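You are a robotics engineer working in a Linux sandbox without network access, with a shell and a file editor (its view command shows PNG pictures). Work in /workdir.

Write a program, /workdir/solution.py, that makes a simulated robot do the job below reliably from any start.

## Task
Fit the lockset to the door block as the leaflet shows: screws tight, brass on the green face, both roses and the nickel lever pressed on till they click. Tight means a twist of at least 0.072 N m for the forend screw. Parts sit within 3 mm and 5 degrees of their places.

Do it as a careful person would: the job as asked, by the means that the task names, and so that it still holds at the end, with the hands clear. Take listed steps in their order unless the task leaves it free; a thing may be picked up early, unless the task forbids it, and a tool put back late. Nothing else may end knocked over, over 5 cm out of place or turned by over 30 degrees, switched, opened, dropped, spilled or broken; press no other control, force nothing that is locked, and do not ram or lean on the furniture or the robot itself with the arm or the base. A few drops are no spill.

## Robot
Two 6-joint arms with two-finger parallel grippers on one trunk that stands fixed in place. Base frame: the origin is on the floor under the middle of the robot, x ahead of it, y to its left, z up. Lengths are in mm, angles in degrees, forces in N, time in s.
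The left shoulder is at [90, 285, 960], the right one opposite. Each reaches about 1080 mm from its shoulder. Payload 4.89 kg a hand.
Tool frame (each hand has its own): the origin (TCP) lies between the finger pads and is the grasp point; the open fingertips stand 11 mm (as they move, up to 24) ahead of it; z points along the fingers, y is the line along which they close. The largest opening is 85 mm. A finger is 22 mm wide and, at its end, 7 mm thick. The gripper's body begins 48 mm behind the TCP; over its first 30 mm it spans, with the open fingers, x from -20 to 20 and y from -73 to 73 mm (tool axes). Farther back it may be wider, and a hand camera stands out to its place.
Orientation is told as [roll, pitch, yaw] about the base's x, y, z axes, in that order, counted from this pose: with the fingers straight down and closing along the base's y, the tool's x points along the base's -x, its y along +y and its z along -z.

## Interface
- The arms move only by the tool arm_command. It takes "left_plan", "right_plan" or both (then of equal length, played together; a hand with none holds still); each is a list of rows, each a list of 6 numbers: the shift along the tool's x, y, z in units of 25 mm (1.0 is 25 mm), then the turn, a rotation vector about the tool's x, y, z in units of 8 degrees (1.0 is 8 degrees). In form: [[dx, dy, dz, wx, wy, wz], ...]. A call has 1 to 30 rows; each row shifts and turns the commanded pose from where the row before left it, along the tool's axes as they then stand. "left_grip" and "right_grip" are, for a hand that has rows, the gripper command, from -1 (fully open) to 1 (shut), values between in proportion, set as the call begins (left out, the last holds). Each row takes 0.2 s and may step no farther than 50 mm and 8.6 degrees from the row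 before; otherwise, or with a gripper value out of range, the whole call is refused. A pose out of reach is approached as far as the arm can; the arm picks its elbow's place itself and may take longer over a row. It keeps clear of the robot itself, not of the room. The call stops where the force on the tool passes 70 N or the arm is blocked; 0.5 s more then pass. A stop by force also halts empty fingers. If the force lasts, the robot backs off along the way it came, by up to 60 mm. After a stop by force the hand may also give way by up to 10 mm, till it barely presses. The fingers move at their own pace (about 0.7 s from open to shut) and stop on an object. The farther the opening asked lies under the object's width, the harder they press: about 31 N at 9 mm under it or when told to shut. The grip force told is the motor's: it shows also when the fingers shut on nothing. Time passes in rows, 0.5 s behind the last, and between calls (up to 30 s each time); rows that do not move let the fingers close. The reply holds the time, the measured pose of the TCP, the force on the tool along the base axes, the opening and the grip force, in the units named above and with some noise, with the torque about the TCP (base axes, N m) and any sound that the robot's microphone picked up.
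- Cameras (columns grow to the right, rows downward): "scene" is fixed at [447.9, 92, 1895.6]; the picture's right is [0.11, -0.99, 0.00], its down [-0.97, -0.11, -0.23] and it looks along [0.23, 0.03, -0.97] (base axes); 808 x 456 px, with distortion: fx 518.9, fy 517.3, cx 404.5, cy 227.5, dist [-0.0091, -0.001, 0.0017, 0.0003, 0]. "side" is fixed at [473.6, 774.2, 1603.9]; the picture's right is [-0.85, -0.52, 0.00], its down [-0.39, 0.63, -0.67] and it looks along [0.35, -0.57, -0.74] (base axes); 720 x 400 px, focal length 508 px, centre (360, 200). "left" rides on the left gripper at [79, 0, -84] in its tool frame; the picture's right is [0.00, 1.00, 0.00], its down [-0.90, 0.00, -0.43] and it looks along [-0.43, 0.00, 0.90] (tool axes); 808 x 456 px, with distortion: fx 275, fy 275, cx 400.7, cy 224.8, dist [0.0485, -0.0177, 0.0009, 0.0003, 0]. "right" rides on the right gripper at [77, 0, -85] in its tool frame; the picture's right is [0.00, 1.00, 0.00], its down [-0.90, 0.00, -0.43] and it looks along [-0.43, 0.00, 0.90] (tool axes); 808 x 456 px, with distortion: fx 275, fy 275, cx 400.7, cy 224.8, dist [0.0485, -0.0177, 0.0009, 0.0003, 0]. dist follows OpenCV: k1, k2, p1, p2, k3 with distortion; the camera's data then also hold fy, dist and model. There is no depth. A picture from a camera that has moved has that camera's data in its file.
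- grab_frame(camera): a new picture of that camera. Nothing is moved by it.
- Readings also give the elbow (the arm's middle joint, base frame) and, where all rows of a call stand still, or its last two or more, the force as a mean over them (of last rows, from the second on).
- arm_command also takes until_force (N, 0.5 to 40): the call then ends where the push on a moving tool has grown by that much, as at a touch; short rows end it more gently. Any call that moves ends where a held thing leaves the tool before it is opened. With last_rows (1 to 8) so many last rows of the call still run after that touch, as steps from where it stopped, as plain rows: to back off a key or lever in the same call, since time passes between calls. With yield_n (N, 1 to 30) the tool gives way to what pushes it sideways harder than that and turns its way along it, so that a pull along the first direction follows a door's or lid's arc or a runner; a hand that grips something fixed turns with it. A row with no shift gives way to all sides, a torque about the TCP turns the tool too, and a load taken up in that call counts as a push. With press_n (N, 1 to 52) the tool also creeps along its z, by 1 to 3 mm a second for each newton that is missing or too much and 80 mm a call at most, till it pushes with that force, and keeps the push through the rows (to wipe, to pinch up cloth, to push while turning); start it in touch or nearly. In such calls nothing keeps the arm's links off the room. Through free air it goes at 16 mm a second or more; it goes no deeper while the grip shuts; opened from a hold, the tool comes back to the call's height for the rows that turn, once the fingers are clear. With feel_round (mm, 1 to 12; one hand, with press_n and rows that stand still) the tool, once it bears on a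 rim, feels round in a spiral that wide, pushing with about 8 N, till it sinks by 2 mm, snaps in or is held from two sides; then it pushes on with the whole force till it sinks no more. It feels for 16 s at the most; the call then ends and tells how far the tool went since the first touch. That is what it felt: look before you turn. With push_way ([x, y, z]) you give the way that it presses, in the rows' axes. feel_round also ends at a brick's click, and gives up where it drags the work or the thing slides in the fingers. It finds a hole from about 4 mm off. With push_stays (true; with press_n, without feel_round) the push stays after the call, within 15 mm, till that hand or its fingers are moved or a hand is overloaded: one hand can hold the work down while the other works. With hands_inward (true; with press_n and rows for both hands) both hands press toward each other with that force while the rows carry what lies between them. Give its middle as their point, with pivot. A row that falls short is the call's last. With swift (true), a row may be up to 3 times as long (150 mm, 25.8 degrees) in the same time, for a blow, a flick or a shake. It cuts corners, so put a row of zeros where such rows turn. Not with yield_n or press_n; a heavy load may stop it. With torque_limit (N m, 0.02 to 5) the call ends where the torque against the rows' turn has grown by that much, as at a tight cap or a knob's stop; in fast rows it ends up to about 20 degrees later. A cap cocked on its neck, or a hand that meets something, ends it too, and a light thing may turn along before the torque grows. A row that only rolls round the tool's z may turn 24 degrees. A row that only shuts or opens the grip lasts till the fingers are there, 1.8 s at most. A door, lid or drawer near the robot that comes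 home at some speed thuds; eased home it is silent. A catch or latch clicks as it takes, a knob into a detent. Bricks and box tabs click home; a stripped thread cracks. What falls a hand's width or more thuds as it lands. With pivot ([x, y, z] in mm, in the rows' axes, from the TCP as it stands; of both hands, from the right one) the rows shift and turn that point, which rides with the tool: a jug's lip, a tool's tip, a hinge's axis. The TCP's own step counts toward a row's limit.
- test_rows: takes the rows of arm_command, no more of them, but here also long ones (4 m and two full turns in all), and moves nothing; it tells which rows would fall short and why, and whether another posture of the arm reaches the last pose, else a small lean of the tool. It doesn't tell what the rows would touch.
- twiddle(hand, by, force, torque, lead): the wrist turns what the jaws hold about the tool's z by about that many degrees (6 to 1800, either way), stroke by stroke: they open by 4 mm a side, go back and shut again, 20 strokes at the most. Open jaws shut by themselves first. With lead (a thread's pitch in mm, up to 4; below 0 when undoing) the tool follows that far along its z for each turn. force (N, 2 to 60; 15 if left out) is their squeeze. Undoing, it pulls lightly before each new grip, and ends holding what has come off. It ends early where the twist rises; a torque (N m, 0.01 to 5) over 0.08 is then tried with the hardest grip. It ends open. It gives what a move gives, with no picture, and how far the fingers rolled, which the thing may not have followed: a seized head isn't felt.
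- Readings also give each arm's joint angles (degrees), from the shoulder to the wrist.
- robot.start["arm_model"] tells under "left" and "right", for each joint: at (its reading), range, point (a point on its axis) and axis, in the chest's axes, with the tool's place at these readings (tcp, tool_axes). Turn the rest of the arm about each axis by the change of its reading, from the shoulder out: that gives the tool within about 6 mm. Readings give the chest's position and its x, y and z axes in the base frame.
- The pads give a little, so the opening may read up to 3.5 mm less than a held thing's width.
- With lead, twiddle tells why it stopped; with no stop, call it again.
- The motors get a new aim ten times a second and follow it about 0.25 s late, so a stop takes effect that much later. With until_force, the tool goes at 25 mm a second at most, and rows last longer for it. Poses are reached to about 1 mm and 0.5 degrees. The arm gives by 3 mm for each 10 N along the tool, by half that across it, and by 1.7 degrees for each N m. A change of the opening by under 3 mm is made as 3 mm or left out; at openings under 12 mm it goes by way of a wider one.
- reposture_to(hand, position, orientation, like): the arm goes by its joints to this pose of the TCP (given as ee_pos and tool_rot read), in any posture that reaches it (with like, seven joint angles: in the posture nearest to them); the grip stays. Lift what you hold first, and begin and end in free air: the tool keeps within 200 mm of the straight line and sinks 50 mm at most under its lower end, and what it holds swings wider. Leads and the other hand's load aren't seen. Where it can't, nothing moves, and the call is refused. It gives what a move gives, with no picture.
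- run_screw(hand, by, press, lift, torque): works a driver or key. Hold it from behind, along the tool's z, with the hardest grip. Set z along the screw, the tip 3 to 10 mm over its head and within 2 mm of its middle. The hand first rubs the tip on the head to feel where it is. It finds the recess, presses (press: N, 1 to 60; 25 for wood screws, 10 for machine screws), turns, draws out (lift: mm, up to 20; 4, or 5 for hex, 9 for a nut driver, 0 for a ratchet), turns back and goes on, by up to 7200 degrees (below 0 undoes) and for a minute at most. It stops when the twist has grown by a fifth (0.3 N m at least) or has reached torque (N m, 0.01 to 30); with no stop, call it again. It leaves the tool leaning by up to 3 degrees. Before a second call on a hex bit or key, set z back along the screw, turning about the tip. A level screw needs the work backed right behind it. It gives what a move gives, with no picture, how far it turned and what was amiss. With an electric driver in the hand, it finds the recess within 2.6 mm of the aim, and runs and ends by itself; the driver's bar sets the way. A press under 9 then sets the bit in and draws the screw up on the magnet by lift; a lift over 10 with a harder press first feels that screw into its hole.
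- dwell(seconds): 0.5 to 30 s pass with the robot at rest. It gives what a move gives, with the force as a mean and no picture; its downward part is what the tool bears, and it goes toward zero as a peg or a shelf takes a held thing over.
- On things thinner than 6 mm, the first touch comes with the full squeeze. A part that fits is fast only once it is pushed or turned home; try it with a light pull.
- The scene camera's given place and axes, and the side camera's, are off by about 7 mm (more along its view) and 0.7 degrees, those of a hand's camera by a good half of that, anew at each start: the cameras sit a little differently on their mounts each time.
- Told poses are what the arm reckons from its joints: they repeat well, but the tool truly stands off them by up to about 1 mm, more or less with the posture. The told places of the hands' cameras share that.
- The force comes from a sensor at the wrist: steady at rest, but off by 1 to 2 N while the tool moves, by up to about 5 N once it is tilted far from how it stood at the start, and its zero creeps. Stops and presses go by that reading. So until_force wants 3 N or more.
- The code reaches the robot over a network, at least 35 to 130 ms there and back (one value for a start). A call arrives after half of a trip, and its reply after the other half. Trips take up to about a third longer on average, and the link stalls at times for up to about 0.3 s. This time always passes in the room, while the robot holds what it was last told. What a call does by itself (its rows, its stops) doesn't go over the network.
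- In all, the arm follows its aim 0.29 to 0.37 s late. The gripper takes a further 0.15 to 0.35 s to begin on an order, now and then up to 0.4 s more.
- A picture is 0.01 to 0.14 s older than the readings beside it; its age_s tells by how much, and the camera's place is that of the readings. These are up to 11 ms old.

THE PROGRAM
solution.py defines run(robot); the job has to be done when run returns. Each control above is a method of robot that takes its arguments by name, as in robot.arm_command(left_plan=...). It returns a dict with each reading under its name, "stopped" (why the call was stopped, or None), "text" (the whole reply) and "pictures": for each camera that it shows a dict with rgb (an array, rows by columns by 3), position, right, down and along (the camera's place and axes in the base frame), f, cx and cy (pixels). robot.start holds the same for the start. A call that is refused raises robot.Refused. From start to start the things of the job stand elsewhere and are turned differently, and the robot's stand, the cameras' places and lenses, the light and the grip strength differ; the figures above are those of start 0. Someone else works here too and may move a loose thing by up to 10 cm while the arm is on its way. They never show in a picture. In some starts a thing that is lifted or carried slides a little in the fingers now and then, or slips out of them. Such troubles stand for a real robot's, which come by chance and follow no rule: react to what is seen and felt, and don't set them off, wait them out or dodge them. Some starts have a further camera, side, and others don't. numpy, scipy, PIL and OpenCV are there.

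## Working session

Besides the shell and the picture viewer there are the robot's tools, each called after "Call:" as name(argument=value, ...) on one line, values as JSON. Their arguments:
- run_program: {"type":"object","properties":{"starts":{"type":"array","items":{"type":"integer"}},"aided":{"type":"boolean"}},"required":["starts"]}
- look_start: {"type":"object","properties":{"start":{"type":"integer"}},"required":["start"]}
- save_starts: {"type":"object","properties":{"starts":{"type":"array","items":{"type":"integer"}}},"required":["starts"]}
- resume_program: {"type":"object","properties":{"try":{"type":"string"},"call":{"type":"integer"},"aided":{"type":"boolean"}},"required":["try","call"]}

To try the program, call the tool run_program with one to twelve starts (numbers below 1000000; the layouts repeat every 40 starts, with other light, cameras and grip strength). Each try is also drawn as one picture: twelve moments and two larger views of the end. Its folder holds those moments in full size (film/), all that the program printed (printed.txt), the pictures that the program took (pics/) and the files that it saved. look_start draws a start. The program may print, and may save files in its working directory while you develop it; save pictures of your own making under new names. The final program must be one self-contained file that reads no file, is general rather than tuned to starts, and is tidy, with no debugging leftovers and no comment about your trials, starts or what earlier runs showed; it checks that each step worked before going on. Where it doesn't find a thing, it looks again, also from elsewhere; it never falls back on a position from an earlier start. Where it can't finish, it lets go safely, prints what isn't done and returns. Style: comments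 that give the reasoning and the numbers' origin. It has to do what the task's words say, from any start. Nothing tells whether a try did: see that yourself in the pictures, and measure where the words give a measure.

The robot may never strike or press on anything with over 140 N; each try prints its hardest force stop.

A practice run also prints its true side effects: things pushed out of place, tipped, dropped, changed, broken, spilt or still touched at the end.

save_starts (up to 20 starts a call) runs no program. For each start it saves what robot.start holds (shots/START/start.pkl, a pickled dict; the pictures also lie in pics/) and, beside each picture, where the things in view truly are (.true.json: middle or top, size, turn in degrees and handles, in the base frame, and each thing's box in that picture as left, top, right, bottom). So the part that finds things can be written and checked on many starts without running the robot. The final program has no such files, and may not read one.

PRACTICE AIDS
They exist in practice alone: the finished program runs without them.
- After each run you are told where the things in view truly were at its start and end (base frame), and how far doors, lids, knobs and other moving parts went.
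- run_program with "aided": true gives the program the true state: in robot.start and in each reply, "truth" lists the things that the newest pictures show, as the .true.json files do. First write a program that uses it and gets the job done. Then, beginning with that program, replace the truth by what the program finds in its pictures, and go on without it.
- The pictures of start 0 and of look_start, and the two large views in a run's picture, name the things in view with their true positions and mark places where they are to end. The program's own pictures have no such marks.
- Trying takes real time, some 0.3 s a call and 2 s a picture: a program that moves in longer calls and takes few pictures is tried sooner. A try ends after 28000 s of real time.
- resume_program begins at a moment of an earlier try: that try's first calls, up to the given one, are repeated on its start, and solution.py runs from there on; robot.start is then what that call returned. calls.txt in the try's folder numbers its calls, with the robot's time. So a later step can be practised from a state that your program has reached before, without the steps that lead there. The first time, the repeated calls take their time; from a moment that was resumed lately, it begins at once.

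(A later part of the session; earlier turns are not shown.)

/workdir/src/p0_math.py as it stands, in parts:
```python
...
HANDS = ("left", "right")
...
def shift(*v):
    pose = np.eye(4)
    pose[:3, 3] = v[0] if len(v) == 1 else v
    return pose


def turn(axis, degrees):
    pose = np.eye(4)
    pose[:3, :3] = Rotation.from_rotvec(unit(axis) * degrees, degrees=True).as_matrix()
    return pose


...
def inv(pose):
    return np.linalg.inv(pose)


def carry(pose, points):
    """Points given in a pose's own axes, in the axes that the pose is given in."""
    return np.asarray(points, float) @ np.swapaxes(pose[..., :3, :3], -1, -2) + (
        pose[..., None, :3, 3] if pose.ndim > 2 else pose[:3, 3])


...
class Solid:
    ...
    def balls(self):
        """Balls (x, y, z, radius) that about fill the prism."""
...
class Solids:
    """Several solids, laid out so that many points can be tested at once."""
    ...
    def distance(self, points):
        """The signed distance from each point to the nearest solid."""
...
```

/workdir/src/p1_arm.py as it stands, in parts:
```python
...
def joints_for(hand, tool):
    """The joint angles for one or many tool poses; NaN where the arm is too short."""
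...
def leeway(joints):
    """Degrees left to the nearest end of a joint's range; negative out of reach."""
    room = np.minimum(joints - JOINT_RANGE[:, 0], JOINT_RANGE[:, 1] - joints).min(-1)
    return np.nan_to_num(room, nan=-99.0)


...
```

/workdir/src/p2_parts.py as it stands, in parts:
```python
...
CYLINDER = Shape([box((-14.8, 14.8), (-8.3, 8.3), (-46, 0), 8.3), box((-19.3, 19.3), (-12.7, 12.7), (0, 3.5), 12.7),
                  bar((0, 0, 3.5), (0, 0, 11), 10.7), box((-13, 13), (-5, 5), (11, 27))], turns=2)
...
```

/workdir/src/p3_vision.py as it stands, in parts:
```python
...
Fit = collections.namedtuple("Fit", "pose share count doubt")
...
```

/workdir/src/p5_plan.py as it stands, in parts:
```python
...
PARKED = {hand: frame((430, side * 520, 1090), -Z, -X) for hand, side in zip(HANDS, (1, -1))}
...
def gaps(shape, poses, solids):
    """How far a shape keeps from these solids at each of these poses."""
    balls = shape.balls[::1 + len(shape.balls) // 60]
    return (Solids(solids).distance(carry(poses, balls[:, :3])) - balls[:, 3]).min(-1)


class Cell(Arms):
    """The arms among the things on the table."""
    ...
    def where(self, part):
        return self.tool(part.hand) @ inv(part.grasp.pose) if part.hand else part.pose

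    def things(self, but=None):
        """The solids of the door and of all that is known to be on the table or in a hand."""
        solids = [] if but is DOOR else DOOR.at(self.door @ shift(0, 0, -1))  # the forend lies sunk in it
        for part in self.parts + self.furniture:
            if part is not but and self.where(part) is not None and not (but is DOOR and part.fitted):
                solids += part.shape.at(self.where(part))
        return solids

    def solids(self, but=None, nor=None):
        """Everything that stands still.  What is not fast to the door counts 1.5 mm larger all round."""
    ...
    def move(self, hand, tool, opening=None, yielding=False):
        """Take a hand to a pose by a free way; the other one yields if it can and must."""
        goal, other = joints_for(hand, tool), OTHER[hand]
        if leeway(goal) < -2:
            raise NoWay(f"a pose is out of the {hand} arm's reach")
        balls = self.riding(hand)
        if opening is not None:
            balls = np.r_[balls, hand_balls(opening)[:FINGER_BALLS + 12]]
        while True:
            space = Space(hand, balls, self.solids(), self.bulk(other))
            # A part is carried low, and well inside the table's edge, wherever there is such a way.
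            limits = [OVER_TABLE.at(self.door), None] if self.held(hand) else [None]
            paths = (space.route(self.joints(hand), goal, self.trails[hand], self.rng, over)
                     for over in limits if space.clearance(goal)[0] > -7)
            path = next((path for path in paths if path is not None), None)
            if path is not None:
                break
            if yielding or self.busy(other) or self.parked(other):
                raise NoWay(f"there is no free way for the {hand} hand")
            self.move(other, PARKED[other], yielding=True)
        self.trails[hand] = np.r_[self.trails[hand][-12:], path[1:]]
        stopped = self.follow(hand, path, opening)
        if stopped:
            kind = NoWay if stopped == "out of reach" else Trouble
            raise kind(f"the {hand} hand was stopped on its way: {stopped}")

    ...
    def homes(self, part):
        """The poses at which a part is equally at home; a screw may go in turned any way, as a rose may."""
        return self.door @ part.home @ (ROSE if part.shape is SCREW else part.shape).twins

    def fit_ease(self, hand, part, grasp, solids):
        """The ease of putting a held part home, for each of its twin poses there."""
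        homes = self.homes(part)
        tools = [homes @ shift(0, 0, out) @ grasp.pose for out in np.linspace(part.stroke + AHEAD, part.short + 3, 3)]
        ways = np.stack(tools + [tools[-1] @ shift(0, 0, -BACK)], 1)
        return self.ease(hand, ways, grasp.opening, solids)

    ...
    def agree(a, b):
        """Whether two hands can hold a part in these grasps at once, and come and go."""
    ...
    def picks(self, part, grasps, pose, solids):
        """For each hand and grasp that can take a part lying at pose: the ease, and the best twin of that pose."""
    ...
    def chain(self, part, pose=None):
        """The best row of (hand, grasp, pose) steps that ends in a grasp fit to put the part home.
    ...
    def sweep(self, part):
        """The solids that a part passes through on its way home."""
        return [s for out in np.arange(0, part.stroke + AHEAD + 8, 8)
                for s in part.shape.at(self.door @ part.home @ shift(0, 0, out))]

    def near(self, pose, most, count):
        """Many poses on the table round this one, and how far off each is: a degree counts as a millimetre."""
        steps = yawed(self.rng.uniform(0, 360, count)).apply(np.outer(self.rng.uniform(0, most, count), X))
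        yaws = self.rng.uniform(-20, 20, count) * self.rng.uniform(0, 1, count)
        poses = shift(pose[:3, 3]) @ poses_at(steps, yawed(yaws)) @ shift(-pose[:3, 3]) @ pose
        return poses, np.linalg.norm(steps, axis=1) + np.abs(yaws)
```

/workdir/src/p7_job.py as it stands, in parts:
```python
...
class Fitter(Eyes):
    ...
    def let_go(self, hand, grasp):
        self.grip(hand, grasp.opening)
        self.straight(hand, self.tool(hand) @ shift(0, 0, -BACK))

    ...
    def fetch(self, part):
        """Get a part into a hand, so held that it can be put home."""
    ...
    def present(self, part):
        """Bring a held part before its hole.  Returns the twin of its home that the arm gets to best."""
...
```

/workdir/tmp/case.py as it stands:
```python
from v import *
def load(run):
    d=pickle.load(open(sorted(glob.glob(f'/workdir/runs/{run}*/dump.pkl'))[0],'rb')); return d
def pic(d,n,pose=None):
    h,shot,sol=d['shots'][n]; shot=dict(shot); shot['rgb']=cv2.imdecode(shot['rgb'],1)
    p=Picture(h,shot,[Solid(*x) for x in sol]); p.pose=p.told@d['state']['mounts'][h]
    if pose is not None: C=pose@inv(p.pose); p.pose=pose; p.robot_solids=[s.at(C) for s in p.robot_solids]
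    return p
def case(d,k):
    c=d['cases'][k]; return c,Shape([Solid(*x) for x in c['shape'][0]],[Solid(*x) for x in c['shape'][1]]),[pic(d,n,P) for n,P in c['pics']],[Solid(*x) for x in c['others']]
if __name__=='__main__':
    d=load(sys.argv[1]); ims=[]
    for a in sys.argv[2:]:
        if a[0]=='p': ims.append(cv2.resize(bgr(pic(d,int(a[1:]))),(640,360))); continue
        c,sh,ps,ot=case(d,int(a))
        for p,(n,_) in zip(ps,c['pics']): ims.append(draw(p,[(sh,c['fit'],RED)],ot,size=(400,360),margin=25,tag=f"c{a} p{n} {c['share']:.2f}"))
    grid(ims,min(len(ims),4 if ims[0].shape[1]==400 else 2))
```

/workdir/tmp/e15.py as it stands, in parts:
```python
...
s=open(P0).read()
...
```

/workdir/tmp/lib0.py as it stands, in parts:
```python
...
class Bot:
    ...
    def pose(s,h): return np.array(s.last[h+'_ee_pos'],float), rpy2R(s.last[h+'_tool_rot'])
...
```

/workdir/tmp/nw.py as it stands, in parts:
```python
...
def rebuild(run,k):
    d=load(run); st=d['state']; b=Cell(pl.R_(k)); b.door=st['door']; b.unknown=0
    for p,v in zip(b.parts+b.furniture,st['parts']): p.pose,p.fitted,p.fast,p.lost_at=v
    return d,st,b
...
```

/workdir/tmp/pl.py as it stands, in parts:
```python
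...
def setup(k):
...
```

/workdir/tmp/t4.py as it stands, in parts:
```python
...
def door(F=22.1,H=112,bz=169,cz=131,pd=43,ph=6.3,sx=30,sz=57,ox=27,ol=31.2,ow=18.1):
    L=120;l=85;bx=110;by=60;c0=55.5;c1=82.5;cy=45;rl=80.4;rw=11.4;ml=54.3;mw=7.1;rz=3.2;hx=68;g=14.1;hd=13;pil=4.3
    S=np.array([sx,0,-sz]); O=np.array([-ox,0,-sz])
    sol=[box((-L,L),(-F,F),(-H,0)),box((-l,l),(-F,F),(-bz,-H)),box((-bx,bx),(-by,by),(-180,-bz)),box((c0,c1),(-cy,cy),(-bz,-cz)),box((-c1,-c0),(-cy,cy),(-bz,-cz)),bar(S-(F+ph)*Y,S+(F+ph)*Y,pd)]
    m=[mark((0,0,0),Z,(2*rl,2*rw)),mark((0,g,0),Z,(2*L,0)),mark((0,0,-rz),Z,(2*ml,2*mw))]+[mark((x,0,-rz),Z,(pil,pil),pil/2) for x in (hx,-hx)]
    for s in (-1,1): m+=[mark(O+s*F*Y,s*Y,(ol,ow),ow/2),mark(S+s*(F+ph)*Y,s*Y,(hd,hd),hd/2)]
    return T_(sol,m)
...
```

```bash
cd /workdir; cat tmp/pk5.py | head -40; cat tmp/v.py | head -60; cat src/p6_eyes.py
```

```text
from nw import *
run,k,call,i=sys.argv[1],int(sys.argv[2]),int(sys.argv[3]),int(sys.argv[4])
d,st,b=rebuild(run,k); st=pickle.load(open(f'/workdir/runs/{run}/state{call}.pkl','rb'))
for p,v in zip(b.parts+b.furniture,st['parts']): p.pose,p.fitted,p.fast,p.lost_at=v
p=b.parts[i]; b.parts[0].pose=b.door@b.parts[0].home; b.parts[0].fitted=True
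S=b.solids(p); SS=Solids(S); c0=carry(p.pose,(0,0,-11)); c0[2]=722
rng=np.random.default_rng(0); N=60000
az=rng.uniform(0,360,N); tilt=rng.uniform(-65,65,N); lean=rng.uniform(-45,45,N)
R=(Rotation.from_euler('z',az[:,None],degrees=True)*Rotation.from_matrix(TOOL_DOWN)*Rotation.from_euler('x',lean[:,None],degrees=True)*Rotation.from_euler('y',tilt[:,None],degrees=True))
for op in (0,24):
  T=poses_at(np.tile(c0,(N,1)),R)@shift(0,0,-fingertip(op))
  T[:,2,3]+=11*np.abs(np.sin(np.radians(tilt)))
  for h in HANDS:
    J=joints_for(h,T); lw=leeway(J); ok=np.flatnonzero(lw>2)
    out=[]
    for ch in np.array_split(ok,20):
        c,r=arm_balls(h,J[ch],hand_balls(op)); D=SS.distance(c)-r; D[:,:7]=99; D[:,30:48]=99
        out+=list(zip(D.min(1),D.argmin(1),ch))
    out.sort(reverse=True)
    for lim in (3,12,45):
        for g,bi,n in [o for o in out if abs(lean[o[2]])<lim][:3]: print(op,h,lim,'gap %.1f ball %d lw %.0f tilt %.0f lean %.0f'%(g,bi,lw[n],tilt[n],lean[n]),'z',T[n,:3,2].round(2),'x',T[n,:3,0].round(2))
import glob,pickle,time,sys,json
for f in ('p0_math','p1_arm','p2_parts','p3_vision'):
    exec(compile(open(f'/workdir/src/{f}.py').read(),f'/workdir/src/{f}.py','exec'))
import os
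if os.path.exists("/workdir/tmp/a.png"): os.remove("/workdir/tmp/a.png")
np.set_printoptions(precision=2,suppress=True,linewidth=200)
def tool_of(r,h):
    pose = shift(r[h + "_ee_pos"]); pose[:3, :3] = Rotation.from_euler("xyz", r[h + "_tool_rot"], degrees=True).as_matrix() @ TOOL_DOWN; return pose
S0=pickle.load(open('/workdir/shots/0/start.pkl','rb'))
MOUNT0={h:inv(tool_of(S0,h))@frame(S0['pictures'][h]['position'],S0['pictures'][h]['along'],S0['pictures'][h]['right']) for h in HANDS}
CAL0={h:pose_of(np.r_[c[3:],c[:3]]) for h,c in pickle.load(open('/workdir/tmp/cal0.pkl','rb')).items()}
def old(n,opening=85):
    a,b=n.split('/'); r=pickle.load(open(f'/workdir/runs/{a}_start0/{b}.pkl','rb'))
    h,shot=list(r['pictures'].items())[0]
    p=Picture(h,shot,[]); p.tool=p.told@inv(MOUNT0[h]); p.robot_solids=[s.at(p.tool) for s in hand_solids(opening)]; p.pose=p.told@CAL0[h]; p.truth=r.get('truth'); return p
def survey(k):
    out,truth=pickle.load(open(glob.glob(f'/workdir/runs/02[78]_start{k}/survey.pkl')[0],'rb'))
    ps=[]
    for h,shot,T,oj in out:
        sol=arm_solids(h,joints_for(h,T),T,85)+arm_solids(OTHER[h],oj,forward(OTHER[h],oj)[1][0],85)
        ps.append(Picture(h,shot,sol))
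    return ps,truth
def bgr(p): return np.uint8(np.clip(cv2.cvtColor(p.lab,cv2.COLOR_Lab2BGR)*255,0,255))
def draw(p,things,others=(),scale=3,size=None,margin=15,tag=''):
    """things: [(thing,pose,colour)]"""
    eye=p.pose[:3,3]; allp=[]
    for t,pose,c in things:
        pts=p.lines(t,pose,list(others))[0]; k=slice(None)
        allp.append((p.project(pts[k])[0],c))
    a=np.concatenate([x for x,c in allp])
    if len(a)==0: a=np.array([[0,0],p.size])
    lo=np.maximum(a.min(0)-margin,0).astype(int); hi=np.minimum(a.max(0)+margin,p.size).astype(int)
    if size: scale=min(size[0]/(hi-lo)[0],size[1]/(hi-lo)[1])
    im=cv2.warpAffine(bgr(p),np.float32([[scale,0,-lo[0]*scale],[0,scale,-lo[1]*scale]]),size or tuple(((hi-lo)*scale).astype(int)),flags=cv2.INTER_CUBIC)
    for x,c in allp:
        for u in (x-lo)*scale: cv2.circle(im,tuple(np.int32(u*8)),8,c,-1,cv2.LINE_AA,3)
    cv2.putText(im,tag,(3,14),0,0.5,(255,0,255),1)
    return im
def grid(ims,cols,out='/workdir/tmp/a.png'):
    H=max(i.shape[0] for i in ims);W=max(i.shape[1] for i in ims)
    ims=[cv2.copyMakeBorder(i,0,H-i.shape[0],0,W-i.shape[1],0) for i in ims]
    while len(ims)%cols: ims.append(ims[0]*0)
    cv2.imwrite(out,np.vstack([np.hstack(ims[i:i+cols]) for i in range(0,len(ims),cols)]))
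RED,GREEN,BLUE=(0,0,255),(0,255,0),(255,0,0)

class T_:
    def __init__(s,solids,marks=()): s.solids=solids; s.marks=list(marks)
def refine(make,par,groups,rounds=3,rng=1.5,spread=(.5,.5,.5,.2,.2,.2),others=()):
    """groups: [[pose,pictures]]"""
    par=dict(par)
    def sc(q,blur):
        t=make(**q); v=np.concatenate([Edges(t,P,ps,list(others),P,np.ones(6),5).nearness(np.zeros(6),blur)[0].max(1) for P,ps in groups]); return v.mean()
    for r in range(rounds):
        for g in groups: g[0]=fit(make(**par),g[0],g[1],spread,others).pose
        for k in par:
            c=np.linspace(-1,1,7)*rng/2**r; v=np.array([sc({**par,k:par[k]+d},0.9) for d in c]); i=v.argmax()
            w=np.clip(v-(v.max()-0.4*(v.max()-v.min()+1e-9)),0,None); par[k]=round(float(par[k]+(w*c).sum()/w.sum()),2)
        print(round(sc(par,0.9),3),par)
    return par
CEN={'brass lever':(45.5,0,-15.5),'nickel lever':(45.5,0,27.75),'thumbturn cylinder':(0,0,-9),'mortise lock':(0,0,-30.3),'forend screw':(0,0,-12),'brass rose':(0,0,5),'nickel rose':(0,0,5),'leaflet':(96,0,0)}


# ---------------------------------------------------------------------------
# Looking about.
# ---------------------------------------------------------------------------

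def camera_turns():
    """Many ways to hold a camera that looks level or downward along its z."""
    turns = np.tile(np.eye(4), (4000, 1, 1))
    turns[:, :3, :3] = Rotation.random(len(turns), random_state=2).as_matrix()
    return turns[turns[:, 2, 2] < 0.1]


# The share of a shape's lines that lie on edges: from which a find is taken as it is, from
# which it is taken after a close look, and from which a thing known to be there is measured.
SURE, LIKELY, FAINTLY = 0.72, 0.5, 0.35
CAMERA_TURNS = camera_turns()
# The spots where a loose part may lie within the arms' reach, in the door's axes.
TABLE_SPOTS = np.array([(x, y, 5 - DOOR_HEIGHT) for x in range(-185, 260, 30) for y in range(-555, 560, 30)], float)
# What a fallen one may lie on: the table, the clamp's foot, the two blocks or the door; and where its middle may be.
LEDGES = (0, 11, 18, 43.6, DOOR_HEIGHT)
FALL_SPOTS = np.array([(x, y, ledge + 5 - DOOR_HEIGHT) for x in range(-194, 300, 8) for y in range(-600, 600, 8)
                       for ledge in LEDGES], float)


def levelled(part, pose, others):
    """A free fit is off by some degrees.  Within 11 of a way to rest on something level, it is made to rest so."""
    if part.shape is SCREW:   # it looks alike however it is rolled, but its grasps come from above
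        pose = frame(pose[:3, 3], pose[:3, 2], Z)
    middle = carry(pose, part.shape.middle)
    for rest, twin, ledge in itertools.product(part.rests, part.shape.twins, LEDGES):
        up = pose[:3, :3] @ (rest @ twin)[2, :3]
        drop = middle[2] - TABLE - ledge - carry(rest, part.shape.middle)[2]
        if up[2] > 0.98 and abs(drop) < 3.5:
            tip = turn(np.cross(up, Z), math.degrees(math.acos(min(up[2], 1))))
            level = shift(middle - drop * Z) @ tip @ shift(-middle) @ pose
            raised, sunk = gaps(part.shape, np.array([shift(0, 0, 3), shift(0, 0, -3)]) @ level, others)
            if raised > 0 and (sunk < 0 or not ledge):
                return level
    return pose


class Eyes(Cell):
    """The arms as bearers of cameras."""

    def __init__(self, robot):
        super().__init__(robot)
        self.pictures = []                                   # those of the first survey, while it lasts
        self.mounts = {hand: np.eye(4) for hand in HANDS}   # from each camera's told place to its true one
        self.glare = dict.fromkeys(HANDS, 0.0)
        self.lenses = {}                                     # each camera's told place in its tool's axes
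        for hand in HANDS:
            shot = robot.start["pictures"].get(hand) or self.call("grab_frame", camera=hand)["pictures"][hand]
            self.lenses[hand] = inv(self.tool(hand)) @ frame(shot["position"], shot["along"], shot["right"])

    def arm(self, hand):
        return arm_solids(hand, self.joints(hand), self.tool(hand), self.opening(hand))

    def snap(self, hand):
        shot = self.call("grab_frame", camera=hand)["pictures"][hand]
        picture = Picture(hand, shot, self.arm("left") + self.arm("right"))
        picture.pose = picture.told @ self.mounts[hand]
        self.glare[hand] += (picture.glare - self.glare[hand]) / 3
        self.pictures = self.pictures[-29:] + [picture] if self.unknown else []
        return picture

    def look(self, hands, points, distance, way=-Z, unlike=(), across=(), but=None):
        """Take a picture of these points with one of these hands.

        It is taken from about this far, as nearly along way and at right angles to the ways
        in across as can be, and from another side than the pictures in unlike.  but is the
        part that the points lie on.
        """
        views = []
        for hand in hands:
            other, opening = OTHER[hand], self.opening(hand) if self.held(hand) else 85
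            farther = np.repeat([1, 1.3, 1.7], len(CAMERA_TURNS))
            aims = np.tile(CAMERA_TURNS, (3, 1, 1))
            aims[:, :3, 3] = points.mean(0) - aims[:, :3, 2] * distance * farther[:, None]
            cameras = aims @ turn(X, -11)   # the fingers stand in the picture's lower part
            tools = cameras @ inv(self.lenses[hand])
            joints = joints_for(hand, tools)
            worth = (aims[:, :3, 2] @ way - sum((aims[:, :3, 2] @ v) ** 2 for v in across) - 0.5 * np.log(farther)
                     - 0.5 * self.glare[hand] - np.nan_to_num(np.abs(joints - self.joints(hand)) @ JOINT_COST) / 2500)
            for picture in unlike:
                alike = aims[:, :3, 2] @ unit(points.mean(0) - picture.pose[:3, 3])
                worth -= 0.4 * np.exp(8 * (alike - 1)) + 0.06 * cameras[:, :3, 0] @ picture.pose[:3, 0] / len(unlike)
            order = [k for k in np.argsort(-worth) if leeway(joints[k]) > 8][:400]
            if not order:
                continue
            busy = self.busy(other)
            space = Space(hand, self.riding(hand, opening), self.solids(), self.bulk(other) if busy else None)
            others = self.things(but) + (self.arm(other) if busy else [])
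            for k in np.array(order)[space.clearance(joints[order]) > 15][:60]:
                local = carry(inv(cameras[k]), points)
                seen = (np.abs(local[:, :2]) < local[:, 2:] * (1.3, 0.75)).all(1) & ~hidden(
                    points, cameras[k][:3, 3], others + [s.at(tools[k]) for s in hand_solids(opening)])
                views.append((worth[k] + 1.5 * seen.mean(), hand, tools[k], opening))
        for _, hand, tool, opening in sorted(views, key=lambda view: -view[0])[:4]:
            try:
                self.park(OTHER[hand])
                self.move(hand, tool, None if self.held(hand) else opening)
            except NoWay:
                if np.any(np.greater(apart(self.tool(hand), tool), (20, 10))):   # a view need not be reached exactly
                    continue
            return self.snap(hand)
        raise NoWay("no camera can be brought to a place with a view")

    def explore(self, pictures, tried, near=None):
        """Look at the spot of the table that these pictures show worst, and that is not among tried.

        Spots near the given place come first, or else those near the door.
        """
        spots, others = carry(self.door, TABLE_SPOTS), self.things()
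        far = np.abs(TABLE_SPOTS[:, 1]) / 2000 if near is None else np.linalg.norm((spots - near)[:, :2], axis=1) / 500
        shown = np.where(Solids(others).distance(spots) < 12, np.inf, far)
        for picture in pictures:
            eye = picture.pose[:3, 3]
            seen = picture.project(spots)[1] & ~hidden(spots, eye, others + picture.robot_solids)
            shown += seen * sharpness(eye[2] - TABLE, ((spots - eye) ** 2).sum(1)) * (1 - 0.8 * picture.glare)
        for spot in tried:
            shown += 0.7 * (np.linalg.norm(spots - spot, axis=1) < 120)
        tried.append(spots[shown.argmin()])
        around = (np.linalg.norm(spots - tried[-1], axis=1) < 130) & (shown < shown.min() + 0.4)
        pictures.append(self.look(HANDS, spots[around], 400))

    def find_door(self):
        """Look down on the table from high up, and from further places until the door is seen."""
        for count, (hand, y) in enumerate((("left", 200), ("right", -80), ("left", 480), ("right", -350),
                                           ("left", -50), ("right", 200))):
            self.move(hand, frame((620, y, 1140), -Z, -X) @ turn(Y, -12), 85)
            self.snap(hand)
            if count:
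                overhead = Overhead(self.pictures, shift(420, -600, TABLE), (800, 1400), [])
                fits = [fit(DOOR, pose @ turn(Z, half), [picture], (8, 8, 5, 0.7, 0.7, 3))
                        for pose in overhead.search(DOOR, shift(0, 0, DOOR_HEIGHT), 3) for half in (0, 180)
                        for picture in best_views(DOOR, pose, self.pictures, [], 2)]
                best = max(fits, key=lambda seen: seen.share * min(seen.count, 300))
                if best.share > 0.7 and best.count > 250:
                    return frame((*best.pose[:2, 3], TABLE + DOOR_HEIGHT), Z, best.pose[:3, 0])
        raise Trouble("the door block is not to be seen")

    def survey(self):
        """Find the door, calibrate the cameras on it, and take pictures of all the table."""
        self.door = self.find_door()
        points = carry(self.door, [(x, y, z) for x in (-125, 0, 125) for y in (-25, 25) for z in (2, -110)])
        for hand in HANDS:
            taken = []
            for distance in (300, 380, 300, 380):
                taken.append(self.look([hand], points, distance, unlike=taken))
        for _ in range(2):
            self.door, self.mounts = calibrate(self.pictures, self.door)
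        pictures, tried = list(self.pictures), []
        for _ in range(6):
            self.explore(pictures, tried)
        self.take_stock(pictures, tried)
        self.unknown = 0

    def take_stock(self, pictures, tried):
        """Find all things whose places are not known, taking more pictures while one is missing.

        The large ones come first, so that their edges are not taken for those of small ones.
        """
        for part in self.furniture + sorted(self.parts, key=lambda part: -part.shape.radius):
            doubtful = []
            for more, least in ((0, SURE), (2, SURE - 0.08), (3, LIKELY + 0.05), (3, LIKELY), (2, LIKELY - 0.08)):
                if self.where(part) is None:
                    for _ in range(more):
                        self.explore(pictures, tried, part.lost_at)
                    self.seek(part, pictures, doubtful)
                    best = max(doubtful, key=part.credit, default=None)
                    enough = min(least, LIKELY) if part.lost_at is None else least
                    if part.pose is None and best and part.credit(best) > enough:
                        part.pose = best.pose
            if part.shape is TOOL_BLOCK and all(tall.pose is not None for tall in self.furniture[:2]):
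                self.unknown = min(self.unknown, 110)   # the lock in its block is the tallest of the rest

    def seek(self, part, pictures, doubtful):
        """Seek a thing in these pictures, and look closer at what may be it.  What stays in doubt joins doubtful."""
        lock, block = self.parts[0], self.furniture[2]
        patch, yaws = (self.door @ TABLE_CORNER, TABLE_SIZE), (0, 360)
        if part.shape is LEAFLET:
            patch, yaws = (self.door @ LEAFLET_PATCH[0], LEAFLET_PATCH[1]), (-35, 35)
        if part in (lock, block) and self.where(lock) is None:
            for seen in candidates(LOADED_BLOCK, block.rests, pictures, self.things(but=block), patch)[:1]:
                if seen.share > SURE:
                    block.pose, lock.pose = seen.pose, seen.pose @ LOCK_IN_BLOCK
                    return
        others, fallen = self.things(), part in self.parts and part.lost_at is not None
        found = candidates(part.shape, part.rests, pictures, others, patch, part.brass, yaws)[:3]
        if fallen:
            strays, spots = self.strays(part, pictures), carry(self.door, FALL_SPOTS)
            gap = Solids(strays.others).distance(spots)
            spots = spots[(gap > 1) & (np.minimum(gap, spots[:, 2] - TABLE) < 5 + 0.3 * part.shape.radius)]
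            odds = np.exp(-np.linalg.norm((spots - part.lost_at)[:, :2], axis=1) / 1000)
            found += self.leaning(part, strays, [strays.search(part.shape, spot)
                                                 for spot in strays.heaps(spots, odds, 0.7 * part.shape.radius, 8)])
        looks = 0
        for seen in sorted(found, key=part.credit, reverse=True):
            if looks == 3 or any(part.same(seen.pose, other.pose) and other.share > seen.share - 0.1
                                 for other in doubtful):
                continue
            if part in self.parts and (fallen or seen.share < SURE):
                close, looks = [], looks + 1
                for _ in range(2):
                    with contextlib.suppress(NoWay):
                        close.append(self.look_at(part, seen.pose, close))
                pictures += close
                seen = self.remeasure(part, seen.pose, close)
            if part.credit(seen) > SURE:
                part.pose = seen.pose
                return
            doubtful.append(seen)

    def strays(self, part, pictures):
        """The edges in these pictures that nothing but this part accounts for."""
        plain, busy = [(DOOR, self.door)], [FLOOR.at(self.door)]
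        for other in self.parts + self.furniture:
            if other is not part and self.where(other) is not None:
                if other in self.furniture[2:] or (other.fitted and other.shape is LOCK):
                    plain.append((other.shape, other.pose))
                else:
                    busy += other.shape.at(self.where(other))
        return Strays(pictures, plain, busy)

    @staticmethod
    def leaning(part, strays, fits):
        """Those of these free fits that can be of a fallen part.  With the freedom to lean, any fit gains some 0.04."""
        return [seen._replace(pose=levelled(part, seen.pose, strays.others), share=seen.share - 0.04) for seen in fits
                if seen.share > FAINTLY and gaps(part.shape, seen.pose[None], strays.others)[0] > -4
                and of_colour(part.brass, part.shape, seen.pose, strays.pictures, strays.others)]

    def remeasure(self, part, pose, pictures):
        """The best fit of a part near this pose in close pictures."""
        if not pictures:
            return Fit(pose, 0.0, 0, None)
        others, middle, reach = self.things(but=part), carry(pose, part.shape.middle), 20 + part.shape.radius
        patch = shift(*middle[:2] - reach, TABLE), (2 * reach, 2 * reach)
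        fits = candidates(part.shape, part.rests, pictures, others, patch, part.brass)
        if part.lost_at is None:
            fits.append(fit_lying(part.shape, pose, pictures, others))
        else:
            strays = self.strays(part, pictures)
            fits += self.leaning(part, strays, [strays.search(part.shape, middle),
                                                fit_free(part.shape, pose, pictures, others)])
        return max(fits, key=lambda seen: seen.share, default=Fit(pose, 0.0, 0, None))

    def look_at(self, part, pose, unlike=(), **options):
        points = carry(pose, part.shape.balls[::1 + len(part.shape.balls) // 20, :3])
        return self.look([hand for hand in HANDS if not self.busy(hand)], points, 160 + 1.2 * part.shape.radius,
                         unlike=unlike, but=part, **options)

    def refit(self, part, pictures):
        """Fit a lying thing anew.  If it is not plainly where it was, someone may have moved it by up to 10 cm."""
        others = self.things(but=part)
        seen = fit_lying(part.shape, part.pose, pictures, others, 3.0)
        if seen.share < SURE:
            reach = 110 + part.shape.radius
            patch = shift(*carry(part.pose, part.shape.middle)[:2] - reach, TABLE), (2 * reach, 2 * reach)
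            for elsewhere in candidates(part.shape, part.rests, pictures, others, patch, part.brass)[:1]:
                if elsewhere.share > max(seen.share + 0.12, LIKELY):
                    return elsewhere
        return seen

    def review(self, pictures, but=None):
        """Note it if these pictures show a loose thing plainly elsewhere than it was thought to be."""
        for part in self.furniture[1:] + self.parts:
            if part is not but and part.pose is not None and not part.fitted:
                middle = carry(part.pose, part.shape.middle)
                if any(p.project(middle[None])[1][0] and np.linalg.norm(p.pose[:3, 3] - middle) < 400
                       for p in pictures):
                    seen = self.refit(part, pictures)
                    if seen.share > SURE and np.linalg.norm(carry(seen.pose, part.shape.middle) - middle) > 8:
                        part.pose = seen.pose

    def find(self, part):
        """Seek a missing thing: round the place where it was lost, then all over the table."""
        pictures = []
        if part.lost_at is not None:
            points = np.c_[part.lost_at[:2] + 90 * np.r_[CORNERS, [[0, 0]]], np.full(5, TABLE + 5)]
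            for _ in range(3):
                pictures.append(self.look(HANDS, points, 330, unlike=pictures))
            self.review(pictures)
        self.take_stock(pictures, [])
        if part.pose is None:
            raise Trouble(f"the {part.name} is nowhere to be seen")

    def register(self, picture, part):
        """Put a picture right by what it shows of the door round a part's place.  Returns the correction.

        That takes out what the arm misjudges of its own pose, and what is left of the camera's error.
        """
        fitted = [other for other in self.parts if other.fitted and other is not part]
        pieces = [(DOOR, np.eye(4))] + [(other.shape, inv(self.door) @ other.pose) for other in fitted]
        solids, marks = [], []
        for shape, pose in pieces:
            cover = Solids(shape.at(pose))
            marks = [m for m in marks if cover.distance(m.pose[None, :3, 3])[0] > 0.3]
            marks += [m.at(pose) for m in shape.marks]
            solids += shape.at(pose)
        others = self.things(but=DOOR) + (part.shape.at(part.pose) if part.fitted else [])
        seen = fit(Shape(solids, marks), self.door, [picture], (1.5, 1.5, 1.5, 0.3, 0.3, 0.3),
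                   others, self.door @ part.home)
        correction = self.door @ inv(seen.pose) if seen.share > LIKELY and seen.count > 60 else np.eye(4)
        picture.pose = correction @ picture.pose
        picture.robot_solids = [s.at(correction) for s in picture.robot_solids]
        return correction

    def gauge(self, part, pictures, correction=np.eye(4)):
        """Measure how a part really lies in its hand, whose pose is off by correction.  Returns whether it was seen.

        The flat pads let it slide between them and turn about their closing line, but little else.
        """
        tool, others = correction @ self.tool(part.hand), self.things(but=part)
        pose, pads = tool @ inv(part.grasp.pose), tool @ shift(0, 0, fingertip(part.grasp.width) - 6)
        seen = fit(part.shape, pose, pictures, (1.5, 0.7, 1.5, 1, 2.5, 1), others, pads)
        for swing in (0, 25, -25, 50, -50, 75, -75):
            if seen.share < (LIKELY if swing else SURE - 0.1):
                farther = fit(part.shape, pads @ turn(Y, swing) @ inv(pads) @ pose, pictures,
                              (5, 1, 5, 3, 12, 3), others, pads)
                seen = farther if farther.share > max(seen.share + 0.1, LIKELY * bool(swing)) else seen
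        if seen.share > FAINTLY:
            step = step_of(inv(pose) @ seen.pose)
            step[5] *= part.shape not in (ROSE, SCREW)   # how a round part is turned cannot be seen
            part.grasp = part.grasp.but(inv(pose @ pose_of(step)) @ tool)
        return seen.share > FAINTLY

    def inspect(self, part):
        """How far a part in the door is from home, seen from two sides; None if it is not there."""
        home = self.door @ part.home
        pose = part.pose if part.fitted else home
        pictures = []
        for _ in range(2):
            pictures.append(self.look_at(part, pose, pictures, way=-0.5 * unit(Z + home[:3, 2]),
                                         across=[0.75 * home[:3, 2]]))
            self.register(pictures[-1], part)
        others = self.things(but=part)
        outs = [carry(inv(home), pose[:3, 3])[2]] if part.fitted else np.arange(0, part.stroke - 4, 10)
        seen = max((fit(part.shape, home @ shift(0, 0, out), pictures, (0.6, 0.6, 4, 0.7, 0.7, 0.7), others)
                    for out in outs), key=lambda seen: seen.share)
        if seen.share < (FAINTLY if part.fitted else SURE):
            return None
        out = carry(inv(home), seen.pose[:3, 3])[2]
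        part.pose, part.fitted = home @ shift(0, 0, out), True
        return out

    def twist(self, lever, hand):
        """By how many degrees a lever in the door is turned, as far as this hand sees that from where it is."""
        picture = self.snap(hand)
        self.register(picture, lever)
        seen = fit(lever.shape, lever.pose, [picture], (0.4, 0.4, 1, 0.3, 0.3, 3), self.things(but=lever))
        return np.clip(step_of(inv(lever.pose) @ seen.pose)[5], -6, 6) * (seen.share > LIKELY and seen.count > 50)
```

```bash
cd /workdir/tmp; cat nw.py; cat pl2.py | head -50
```

```text
from case import *
import pl
for f in ('p4_motion','p5_plan'): exec(compile(open(f'/workdir/src/{f}.py').read(),f'/workdir/src/{f}.py','exec'))
def rebuild(run,k):
    d=load(run); st=d['state']; b=Cell(pl.R_(k)); b.door=st['door']; b.unknown=0
    for p,v in zip(b.parts+b.furniture,st['parts']): p.pose,p.fitted,p.fast,p.lost_at=v
    return d,st,b
def settool(b,h,T,op):
    j=joints_for(h,T); b.now=dict(b.now); b.now[h+'_ee_pos']=T[:3,3]; b.now[h+'_tool_rot']=Rotation.from_matrix(T[:3,:3]@TOOL_DOWN).as_euler('xyz',degrees=True); b.now[h+'_joint angles']=np.insert(j,2,0); b.now[h+'_opening']=op
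if __name__=='__main__':
    d,st,b=rebuild('057_start7',7)
    for n,op in ((79,85),(80,18.7)):
        p=pic(d,n); settool(b,p.hand,p.told@inv(st['lenses'][p.hand]),op); print(p.hand,b.joints(p.hand),b.tool(p.hand)[:3,3],b.tool(p.hand)[:3,2])
    sp=Space('left',b.riding('left'),b.solids(),b.bulk('right'))
    a,g=b.joints('left'),joints_for('left',PARKED['left']); print(g,sp.clearance(np.array([a,g])))
    print(sp.clearance(np.linspace(a,g,20)))
    print(sp.route(a,g,a[None])); print(sp.route(g,a,a[None]))
    c,r=arm_balls('left',a,b.riding('left')); S=b.solids(); D=np.array([Solids([s]).distance(c[0])-r for s in S]); D[:,:7]=99; print(np.unravel_index(D.argmin(),D.shape),D.min()); o=b.bulk('right'); E=cdist(c[0],o[:,:3])-o[:,3]-r[:,None]; print(E.min(),np.unravel_index(E.argmin(),E.shape))
from pl import *
for k in [int(a) for a in sys.argv[1:]]:
    b=setup(k); out=f'{k:2d}:'; P=b.parts; P[0].pose=b.homes(P[0])[0]; P[0].fitted=True
    for p in P[1:3]:
        c=carry(p.pose,(0,0,-12)); out+=f' {np.round(carry(inv(b.door),c)[:2])} '; p0=p.pose
        for yaw in range(0,360,20):
            p.pose=shift(c)@turn(Z,yaw)@shift(-c)@p0
            w,ch=b.chain(p)
            out+= str(min(9,max(0,int(w/2)))) if ch else ('c' if b.picks(p,p.pose,b.solids(p)) else '-')
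        p.pose=p0
    print(out,flush=True)
```

```bash
cd /workdir/tmp; cat pl.py; cat > ur.py <<'E'
from nw import *
d,st,b=rebuild('082_start120',0); st=pickle.load(open('/workdir/runs/082_start120/state767.pkl','rb'))
for p,v in zip(b.parts+b.furniture,st['parts']): p.pose,p.fitted,p.fast,p.lost_at=v
p=b.parts[5]; p.pose=shift(824,496,720)@p.rests[1]
S=b.solids(p)
for g in p.grasps+p.nips: print(g.pose[:3,3].round(1),g.pose[:3,2].round(2),g.pose[:3,1].round(2),g.fits,g.cost)
first=b.picks(p,p.grasps,p.pose,S); print([(h,p.grasps.index(g),round(v[0],1)) for (h,g),v in first.items()])
print([[int(b.agree(a,c)) for c in p.grasps] for a in p.grasps])
print({(h,p.grasps.index(g)):b.fit_ease(h,p,g,S).max() for h in HANDS for g in p.grasps if g.fits})
print(b.chain(p))
E
python ur.py
```

```text
from v import *
import v
for f in ('p4_motion','p5_plan'): exec(compile(open(f'/workdir/src/{f}.py').read(),f'/workdir/src/{f}.py','exec'))
from t4 import lever_pose
LAY=pickle.load(open('layouts.pkl','rb'))
class R_:
    def __init__(s,k): s.start=pickle.load(open(f'/workdir/shots/{k}/start.pkl','rb'))
def setup(k):
    D,T=LAY[k]
    b=Cell(R_(k)); b.door=D; b.unknown=0; at=lambda t,z,dy=0: shift(*t['centre'][:2],z)@turn(Z,t['yaw']+dy)
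    P=b.parts; F=b.furniture
    P[0].pose=at(T['mortise lock'][0],810.8,90); F[2].pose=at(T['mortise lock'][0],720,90)
    for p,t in zip(P[1:3],T['forend screw']): p.pose=at(t,720,SY)@p.rests[0]@shift(0,0,12); p.pose[2,3]=720+p.rests[0][2,3]
    P[3].pose=at(T['nickel rose'][0],720); P[5].pose=at(T['brass rose'][0],720); P[4].pose=at(T['thumbturn cylinder'][0],766,90)
    for p,br in ((P[6],1),(P[7],0)): t=T[p.name][0]; p.pose=lever_pose(t['centre'],t['yaw'],br)
    F[0].pose=at(T['leaflet'][0],720,90)@shift(-96,0,0) if 'leaflet' in T else D@shift(245,250,-180)
    t=T.get('electric cross screwdriver',[None])[0]
    if t: F[1].pose=at(t,720,180)@shift(-42,0,0)
    F[3].pose=at(T['drilled block'][0],720) if 'drilled block' in T else D@shift(-90,-180,-180)@turn(Z,90)
    return b
SY=0
if __name__=='__main__':
  for k in [int(a) for a in sys.argv[1:]]:
    b=setup(k); out=f'{k}:'; t0=time.time(); blk=b.furniture[2]
    for i,p in enumerate(b.parts):
        if i==6:
            old=blk.pose; goals,cost=b.near(old,160,3000); ok=gaps(blk.shape,goals,b.sweep(p))>6
            if gaps(blk.shape,old[None],b.sweep(p))[0]<4:
                try: h,g,tw,goal=b.shove(blk,goals[ok],cost[ok]/5); out+=f' [blk {h[0]} {apart(old,goal)[0]:.0f},{apart(old,goal)[1]:.0f}]'; blk.pose=goal
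                except NoWay: out+=' [blk NOWAY]'
        if i==7: p.fitters=('right',)
        w,ch=b.chain(p)
        out+=f" {i}"+(''.join(s[0][0] for s in ch)+f'{w:.0f}' if ch else f"NONE({len(b.picks(p,p.grasps+p.nips,p.pose,b.solids(p)))})")
        p.pose=b.homes(p)[0]; p.fitted=True
        if i in (3,5): out+=f"p{max(b.presses(p,h)[0] for h in HANDS):.0f}"
        if i==6 and apart(old,blk.pose)[0]>40:
            goals,cost=b.near(old,38,600)
            try: h,g,tw,goal=b.shove(blk,goals,cost/5); out+=f' [back {h[0]} {apart(old,goal)[0]:.0f}]'; blk.pose=goal
            except NoWay: out+=' [back NOWAY]'
    out+=f" P{b.presses(b.parts[6],'left')[0]:.0f},{b.presses(b.parts[7],'right')[0]:.0f}"
    print(out,f'{time.time()-t0:.0f}s',flush=True)
[-8.4  0.  25.1] [ 0.77  0.   -0.64] [0. 1. 0.] True 1.25
[-3.4  0.  26.6] [ 0.57  0.   -0.82] [0. 1. 0.] True 0.875
[ 1.7  0.  26.6] [ 0.34  0.   -0.94] [0. 1. 0.] True 0.5
[ 0.   0.  24.1] [ 0.  0. -1.] [0. 1. 0.] True 0.0
[-1.7  0.  26.6] [-0.34  0.   -0.94] [0. 1. 0.] True 0.5
[ 3.4  0.  26.6] [-0.57  0.   -0.82] [0. 1. 0.] True 0.875
[ 8.4  0.  25.1] [-0.77  0.   -0.64] [0. 1. 0.] True 1.25
[  0.   -5.1 -14.3] [0.   0.64 0.77] [1. 0. 0.] False 1.0
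[  0.    1.7 -14.6] [0.   0.34 0.94] [1. 0. 0.] False 0.5
[  0.    0.  -12.1] [0. 0. 1.] [1. 0. 0.] False 0.0
[  0.   -1.7 -14.6] [ 0.   -0.34  0.94] [1. 0. 0.] False 0.5
[  0.    5.1 -14.3] [ 0.   -0.64  0.77] [1. 0. 0.] False 1.0
[17.3  0.   7.4] [-0.87  0.   -0.5 ] [0. 1. 0.] False 0.75
[16.7  0.   3.2] [-0.97  0.   -0.26] [0. 1. 0.] False 0.375
[14.6  0.   5. ] [-1.  0.  0.] [0. 1. 0.] False 0.0
[16.7  0.   6.8] [-0.97  0.    0.26] [0. 1. 0.] False 0.375
[17.3  0.   2.6] [-0.87  0.    0.5 ] [0. 1. 0.] False 0.75
[-17.3   0.    2.6] [0.87 0.   0.5 ] [0. 1. 0.] False 0.75
[-16.7   0.    6.8] [0.97 0.   0.26] [0. 1. 0.] False 0.375
[-14.6   0.    5. ] [1. 0. 0.] [0. 1. 0.] False 0.0
[-16.7   0.    3.2] [ 0.97  0.   -0.26] [0. 1. 0.] False 0.375
[-17.3   0.    7.4] [ 0.87  0.   -0.5 ] [0. 1. 0.] False 0.75
[('left', 7, np.float64(22.0)), ('left', 8, np.float64(22.0)), ('left', 9, np.float64(22.0)), ('left', 10, np.float64(22.0)), ('left', 11, np.float64(22.0))]
[[0, 0, 0, 0, 0, 0, 0, 1, 1, 1, 1, 1], [0, 0, 0, 0, 0, 0, 0, 1, 1, 1, 1, 1], [0, 0, 0, 0, 0, 0, 0, 1, 1, 1, 1, 1], [0, 0, 0, 0, 0, 0, 0, 1, 1, 1, 1, 1], [0, 0, 0, 0, 0, 0, 0, 1, 1, 1, 1, 1], [0, 0, 0, 0, 0, 0, 0, 1, 1, 1, 1, 1], [0, 0, 0, 0, 0, 0, 0, 1, 1, 1, 1, 1], [1, 1, 1, 1, 1, 1, 1, 0, 0, 0, 0, 0], [1, 1, 1, 1, 1, 1, 1, 0, 0, 0, 0, 0], [1, 1, 1, 1, 1, 1, 1, 0, 0, 0, 0, 0], [1, 1, 1, 1, 1, 1, 1, 0, 0, 0, 0, 0], [1, 1, 1, 1, 1, 1, 1, 0, 0, 0, 0, 0]]
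{('left', 0): np.float64(22.0), ('left', 1): np.float64(22.0), ('left', 2): np.float64(16.04007284598716), ('left', 3): np.float64(-99.0), ('left', 4): np.float64(16.04007284598716), ('left', 5): np.float64(22.0), ('left', 6): np.float64(22.0), ('right', 0): np.float64(-99.0), ('right', 1): np.float64(-99.0), ('right', 2): np.float64(-99.0), ('right', 3): np.float64(-99.0), ('right', 4): np.float64(-99.0), ('right', 5): np.float64(-99.0), ('right', 6): np.float64(-99.0)}
(-inf, None)
```

```bash
cd /workdir/tmp; nproc; free -m; cat > sim.py <<'E'
"""kinematic dry run of fetch() from random fallen poses"""
import sys,os
os.environ['OMP_NUM_THREADS']=os.environ['OPENBLAS_NUM_THREADS']='1'
from pl import *
import pl
for f in ('p6_eyes','p7_job'): exec(compile(open(f'/workdir/src/{f}.py').read(),f'/workdir/src/{f}.py','exec'),pl.__dict__)
from pl import *
class Sim(pl.Fitter):
    def __init__(s,r):
        s.T={h:PARKED[h] for h in HANDS}; s.op={h:85 for h in HANDS}; s.ev=[]
        Cell.__init__(s,r)
    def tool(s,h): return s.T[h].copy()
    def joints(s,h): return joints_for(h,s.T[h])
    def opening(s,h): return s.op[h]
    def play(s,h,poses,opening=None,**k):
        if len(poses):
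            if leeway(joints_for(h,poses[-1]))<-3: s.ev.append('reach!'); return 'out of reach'
            s.T[h]=poses[-1]
        if opening is not None: s.op[h]=opening
    def snap(s,h): return None
    def review(s,*a,**k): pass
    def gauge(s,*a): return True
    def refit(s,part,p): return Fit(part.pose,1,100,None)
    def locate(s,t): pass
    def find(s,part): part.pose=s.last; s.ev.append('find')
    def stayed(s,p): return False
    def close_on(s,h,part,g): s.T[h]=s.where(part)@g.pose; s.op[h]=g.width
    def put(s,part,pose):
        h,g=part.hand,part.grasp; s.T[h]=pose@g.pose; part.pose,part.hand=pose,None; s.last=pose; s.let_go(h,g); s.ev.append('put' if part in s.parts else 'slid')
    def pick_up(s,part,h,g,pose): s.ev.append('take'+h[0]); super().pick_up(part,h,g,pose)
    def hand_over(s,part,h,g,pose): s.ev.append('over'+h[0]); super().hand_over(part,h,g,pose)
def case(k,i,seed,verbose=False):
    C=pl.Cell; pl.Cell=Sim; b=setup(k); pl.Cell=C
    rng=np.random.default_rng([k,i,seed]); p=b.parts[i]; b.parts[7].fitters=('right',)
    if i>=6:
        blk=b.furniture[2]; goals,cost=b.near(blk.pose,160,3000); ok=gaps(blk.shape,goals,b.sweep(b.parts[6]))>7
        if gaps(blk.shape,blk.pose[None],b.sweep(b.parts[6]))[0]<3:
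            ok&=gaps(blk.shape,goals,b.things(but=blk))>5; blk.pose=goals[ok][cost[ok].argmin()]
    for q in b.parts[:i]: q.pose=b.homes(q)[0]; q.fitted=q.fast=True
    a,c=carry(p.pose,p.shape.middle),carry(b.door@p.home@shift(0,0,p.stroke),p.shape.middle)
    while True:
        spot=a+(c-a)*rng.choice([0,1,rng.uniform()])+rng.normal(0,45,3); spot[2]=720
        rest=p.rests[rng.integers(min(2,len(p.rests)))]
        if p.shape is CYLINDER: rest=p.rests[1]
        pose=shift(spot)@turn(Z,rng.uniform(0,360))@shift(*-carry(rest,p.shape.middle)[:2],0)@rest
        if (Solids(b.things(but=p)).distance(carry(pose,p.shape.balls[:,:3]))-p.shape.balls[:,3]).min()>0 and carry(inv(b.door),spot)[0]>-190: break
    p.pose=b.last=pose; t0=time.process_time(); ok=False; msgs=[]
    for n in range(4):
        try: b.fetch(p); b.present(p); ok=True; break
        except Trouble as e: msgs.append(str(e)); b.ev.append('!')
    print(k,i,seed,'OK' if ok else 'FAIL',carry(inv(b.door),spot)[:2].round(),'up' if pose[2,2]>0 else 'dn',' '.join(b.ev[:14]),len(b.ev),sorted(set(msgs)),f'{time.process_time()-t0:.0f}s',flush=True)
    return b,p,pose
if __name__=='__main__':
    for k in eval(sys.argv[1]):
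        for i in eval(sys.argv[2]):
            for seed in eval(sys.argv[3]): case(k,i,seed)
E
time python sim.py "[0]" "range(8)" "[0,1]"
```

```text
2
               total        used        free      shared  buff/cache   available
Mem:            3984         378        3285          13         573        3605
Swap:              0           0           0
0 0 0 OK [ 60. 289.] up slid takel overr 3 [] 2s
0 0 1 OK [ 64. 294.] up slid takel overr 3 [] 2s
0 1 0 OK [  68. -120.] up taker 1 [] 0s
0 1 1 OK [145. -16.] up takel put takel 3 [] 1s
0 2 0 OK [-69. 116.] up takel 1 [] 0s
0 2 1 OK [-59.  98.] up takel put takel 3 [] 2s
0 3 0 OK [ 65. -95.] dn taker overl 2 [] 1s
0 3 1 OK [  38. -109.] dn taker overl 2 [] 2s
0 4 0 OK [-187. -128.] up takel 1 [] 0s
0 4 1 OK [-180.  -43.] up takel overr 2 [] 0s
0 5 0 OK [ 71. 123.] up takel 1 [] 0s
0 5 1 OK [-148.   22.] dn taker overl 2 [] 3s
0 6 0 OK [-130.  220.] up takel overr overl 3 [] 3s
0 6 1 OK [-127.  253.] up takel overr overl 3 [] 3s
0 7 0 OK [ -77. -420.] up takel overr 2 [] 1s
0 7 1 OK [ -92. -429.] up takel overr 2 [] 1s
real	0m44.758s
user	0m44.491s
sys	0m0.174s
```

```bash
cd /workdir/tmp; cp -r ../src ../src_bak14; (timeout 570 python sim.py "range(0,40,2)" "range(8)" "[0]" > s_a.txt 2>&1 &  timeout 570 python sim.py "range(1,40,2)" "range(8)" "[0]" > s_b.txt 2>&1; wait); cat s_a.txt s_b.txt | wc -l; cat s_a.txt s_b.txt | grep -v ' OK ' | cut -c1-260; echo; cat s_a.txt s_b.txt | grep ' OK ' | grep -E 'put.*put|!' | cut -c1-220
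```

```text
320
2 5 0 FAIL [148. 303.] dn takel put takel put takel put takel put takel put takel put ! takel 52 ['the brass rose could not be taken in a way that lets it be fitted'] 15s
8 5 0 FAIL [ 31. 136.] dn takel put takel put takel put takel put takel put takel put ! takel 52 ['the brass rose could not be taken in a way that lets it be fitted'] 11s
10 1 0 FAIL [ 181. -146.] up takel ! takel ! takel ! takel ! 8 ['there is no free way for the left hand'] 2s
18 0 0 FAIL [ 95. 221.] up ! find ! find ! find ! 7 ['no hand can get at the mortise lock'] 0s
20 1 0 FAIL [123.   6.] up ! find ! find ! find ! 7 ['no hand can get at the far forend screw'] 11s
26 3 0 FAIL [  21. -176.] dn taker put taker put taker put taker put taker put taker put ! taker 52 ['the nickel rose could not be taken in a way that lets it be fitted'] 12s
34 0 0 FAIL [162. 215.] up ! find ! find ! find ! 7 ['no hand can get at the mortise lock'] 0s
36 1 0 FAIL [121. -23.] up ! find ! find ! find ! 7 ['no hand can get at the far forend screw'] 11s
7 5 0 FAIL [ 93. 311.] dn takel put takel put takel put takel put takel put takel put ! takel 52 ['the brass rose could not be taken in a way that lets it be fitted'] 12s
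11 5 0 FAIL [ 85. 393.] dn takel put takel put takel put takel put takel put takel put ! takel 52 ['the brass rose could not be taken in a way that lets it be fitted'] 14s
25 2 0 FAIL [-118.  -11.] up ! find ! find ! find ! 7 ['no hand can get at the near forend screw'] 12s
29 3 0 FAIL [189.  18.] up ! find ! find ! find ! 7 ['no hand can get at the nickel rose'] 0s
29 5 0 FAIL [217.  74.] dn takel put takel put takel put takel put takel put takel put ! takel 52 ['the brass rose could not be taken in a way that lets it be fitted'] 12s
31 1 0 FAIL [120.  10.] up ! find ! find ! find ! 7 ['no hand can get at the far forend screw'] 12s
39 0 0 FAIL [ -5. 106.] up ! find ! find ! find ! 7 ['no hand can get at the mortise lock'] 1s

34 5 0 OK [ 55. 338.] dn takel put takel put takel put takel put takel put takel put ! takel 41 ['the brass rose could not be taken in a way that lets it be fitted'] 8s
35 5 0 OK [ 85. 259.] dn takel put takel put takel put takel put takel put taker overl ! 13 ['the brass rose could not be taken in a way that lets it be fitted'] 4s
```

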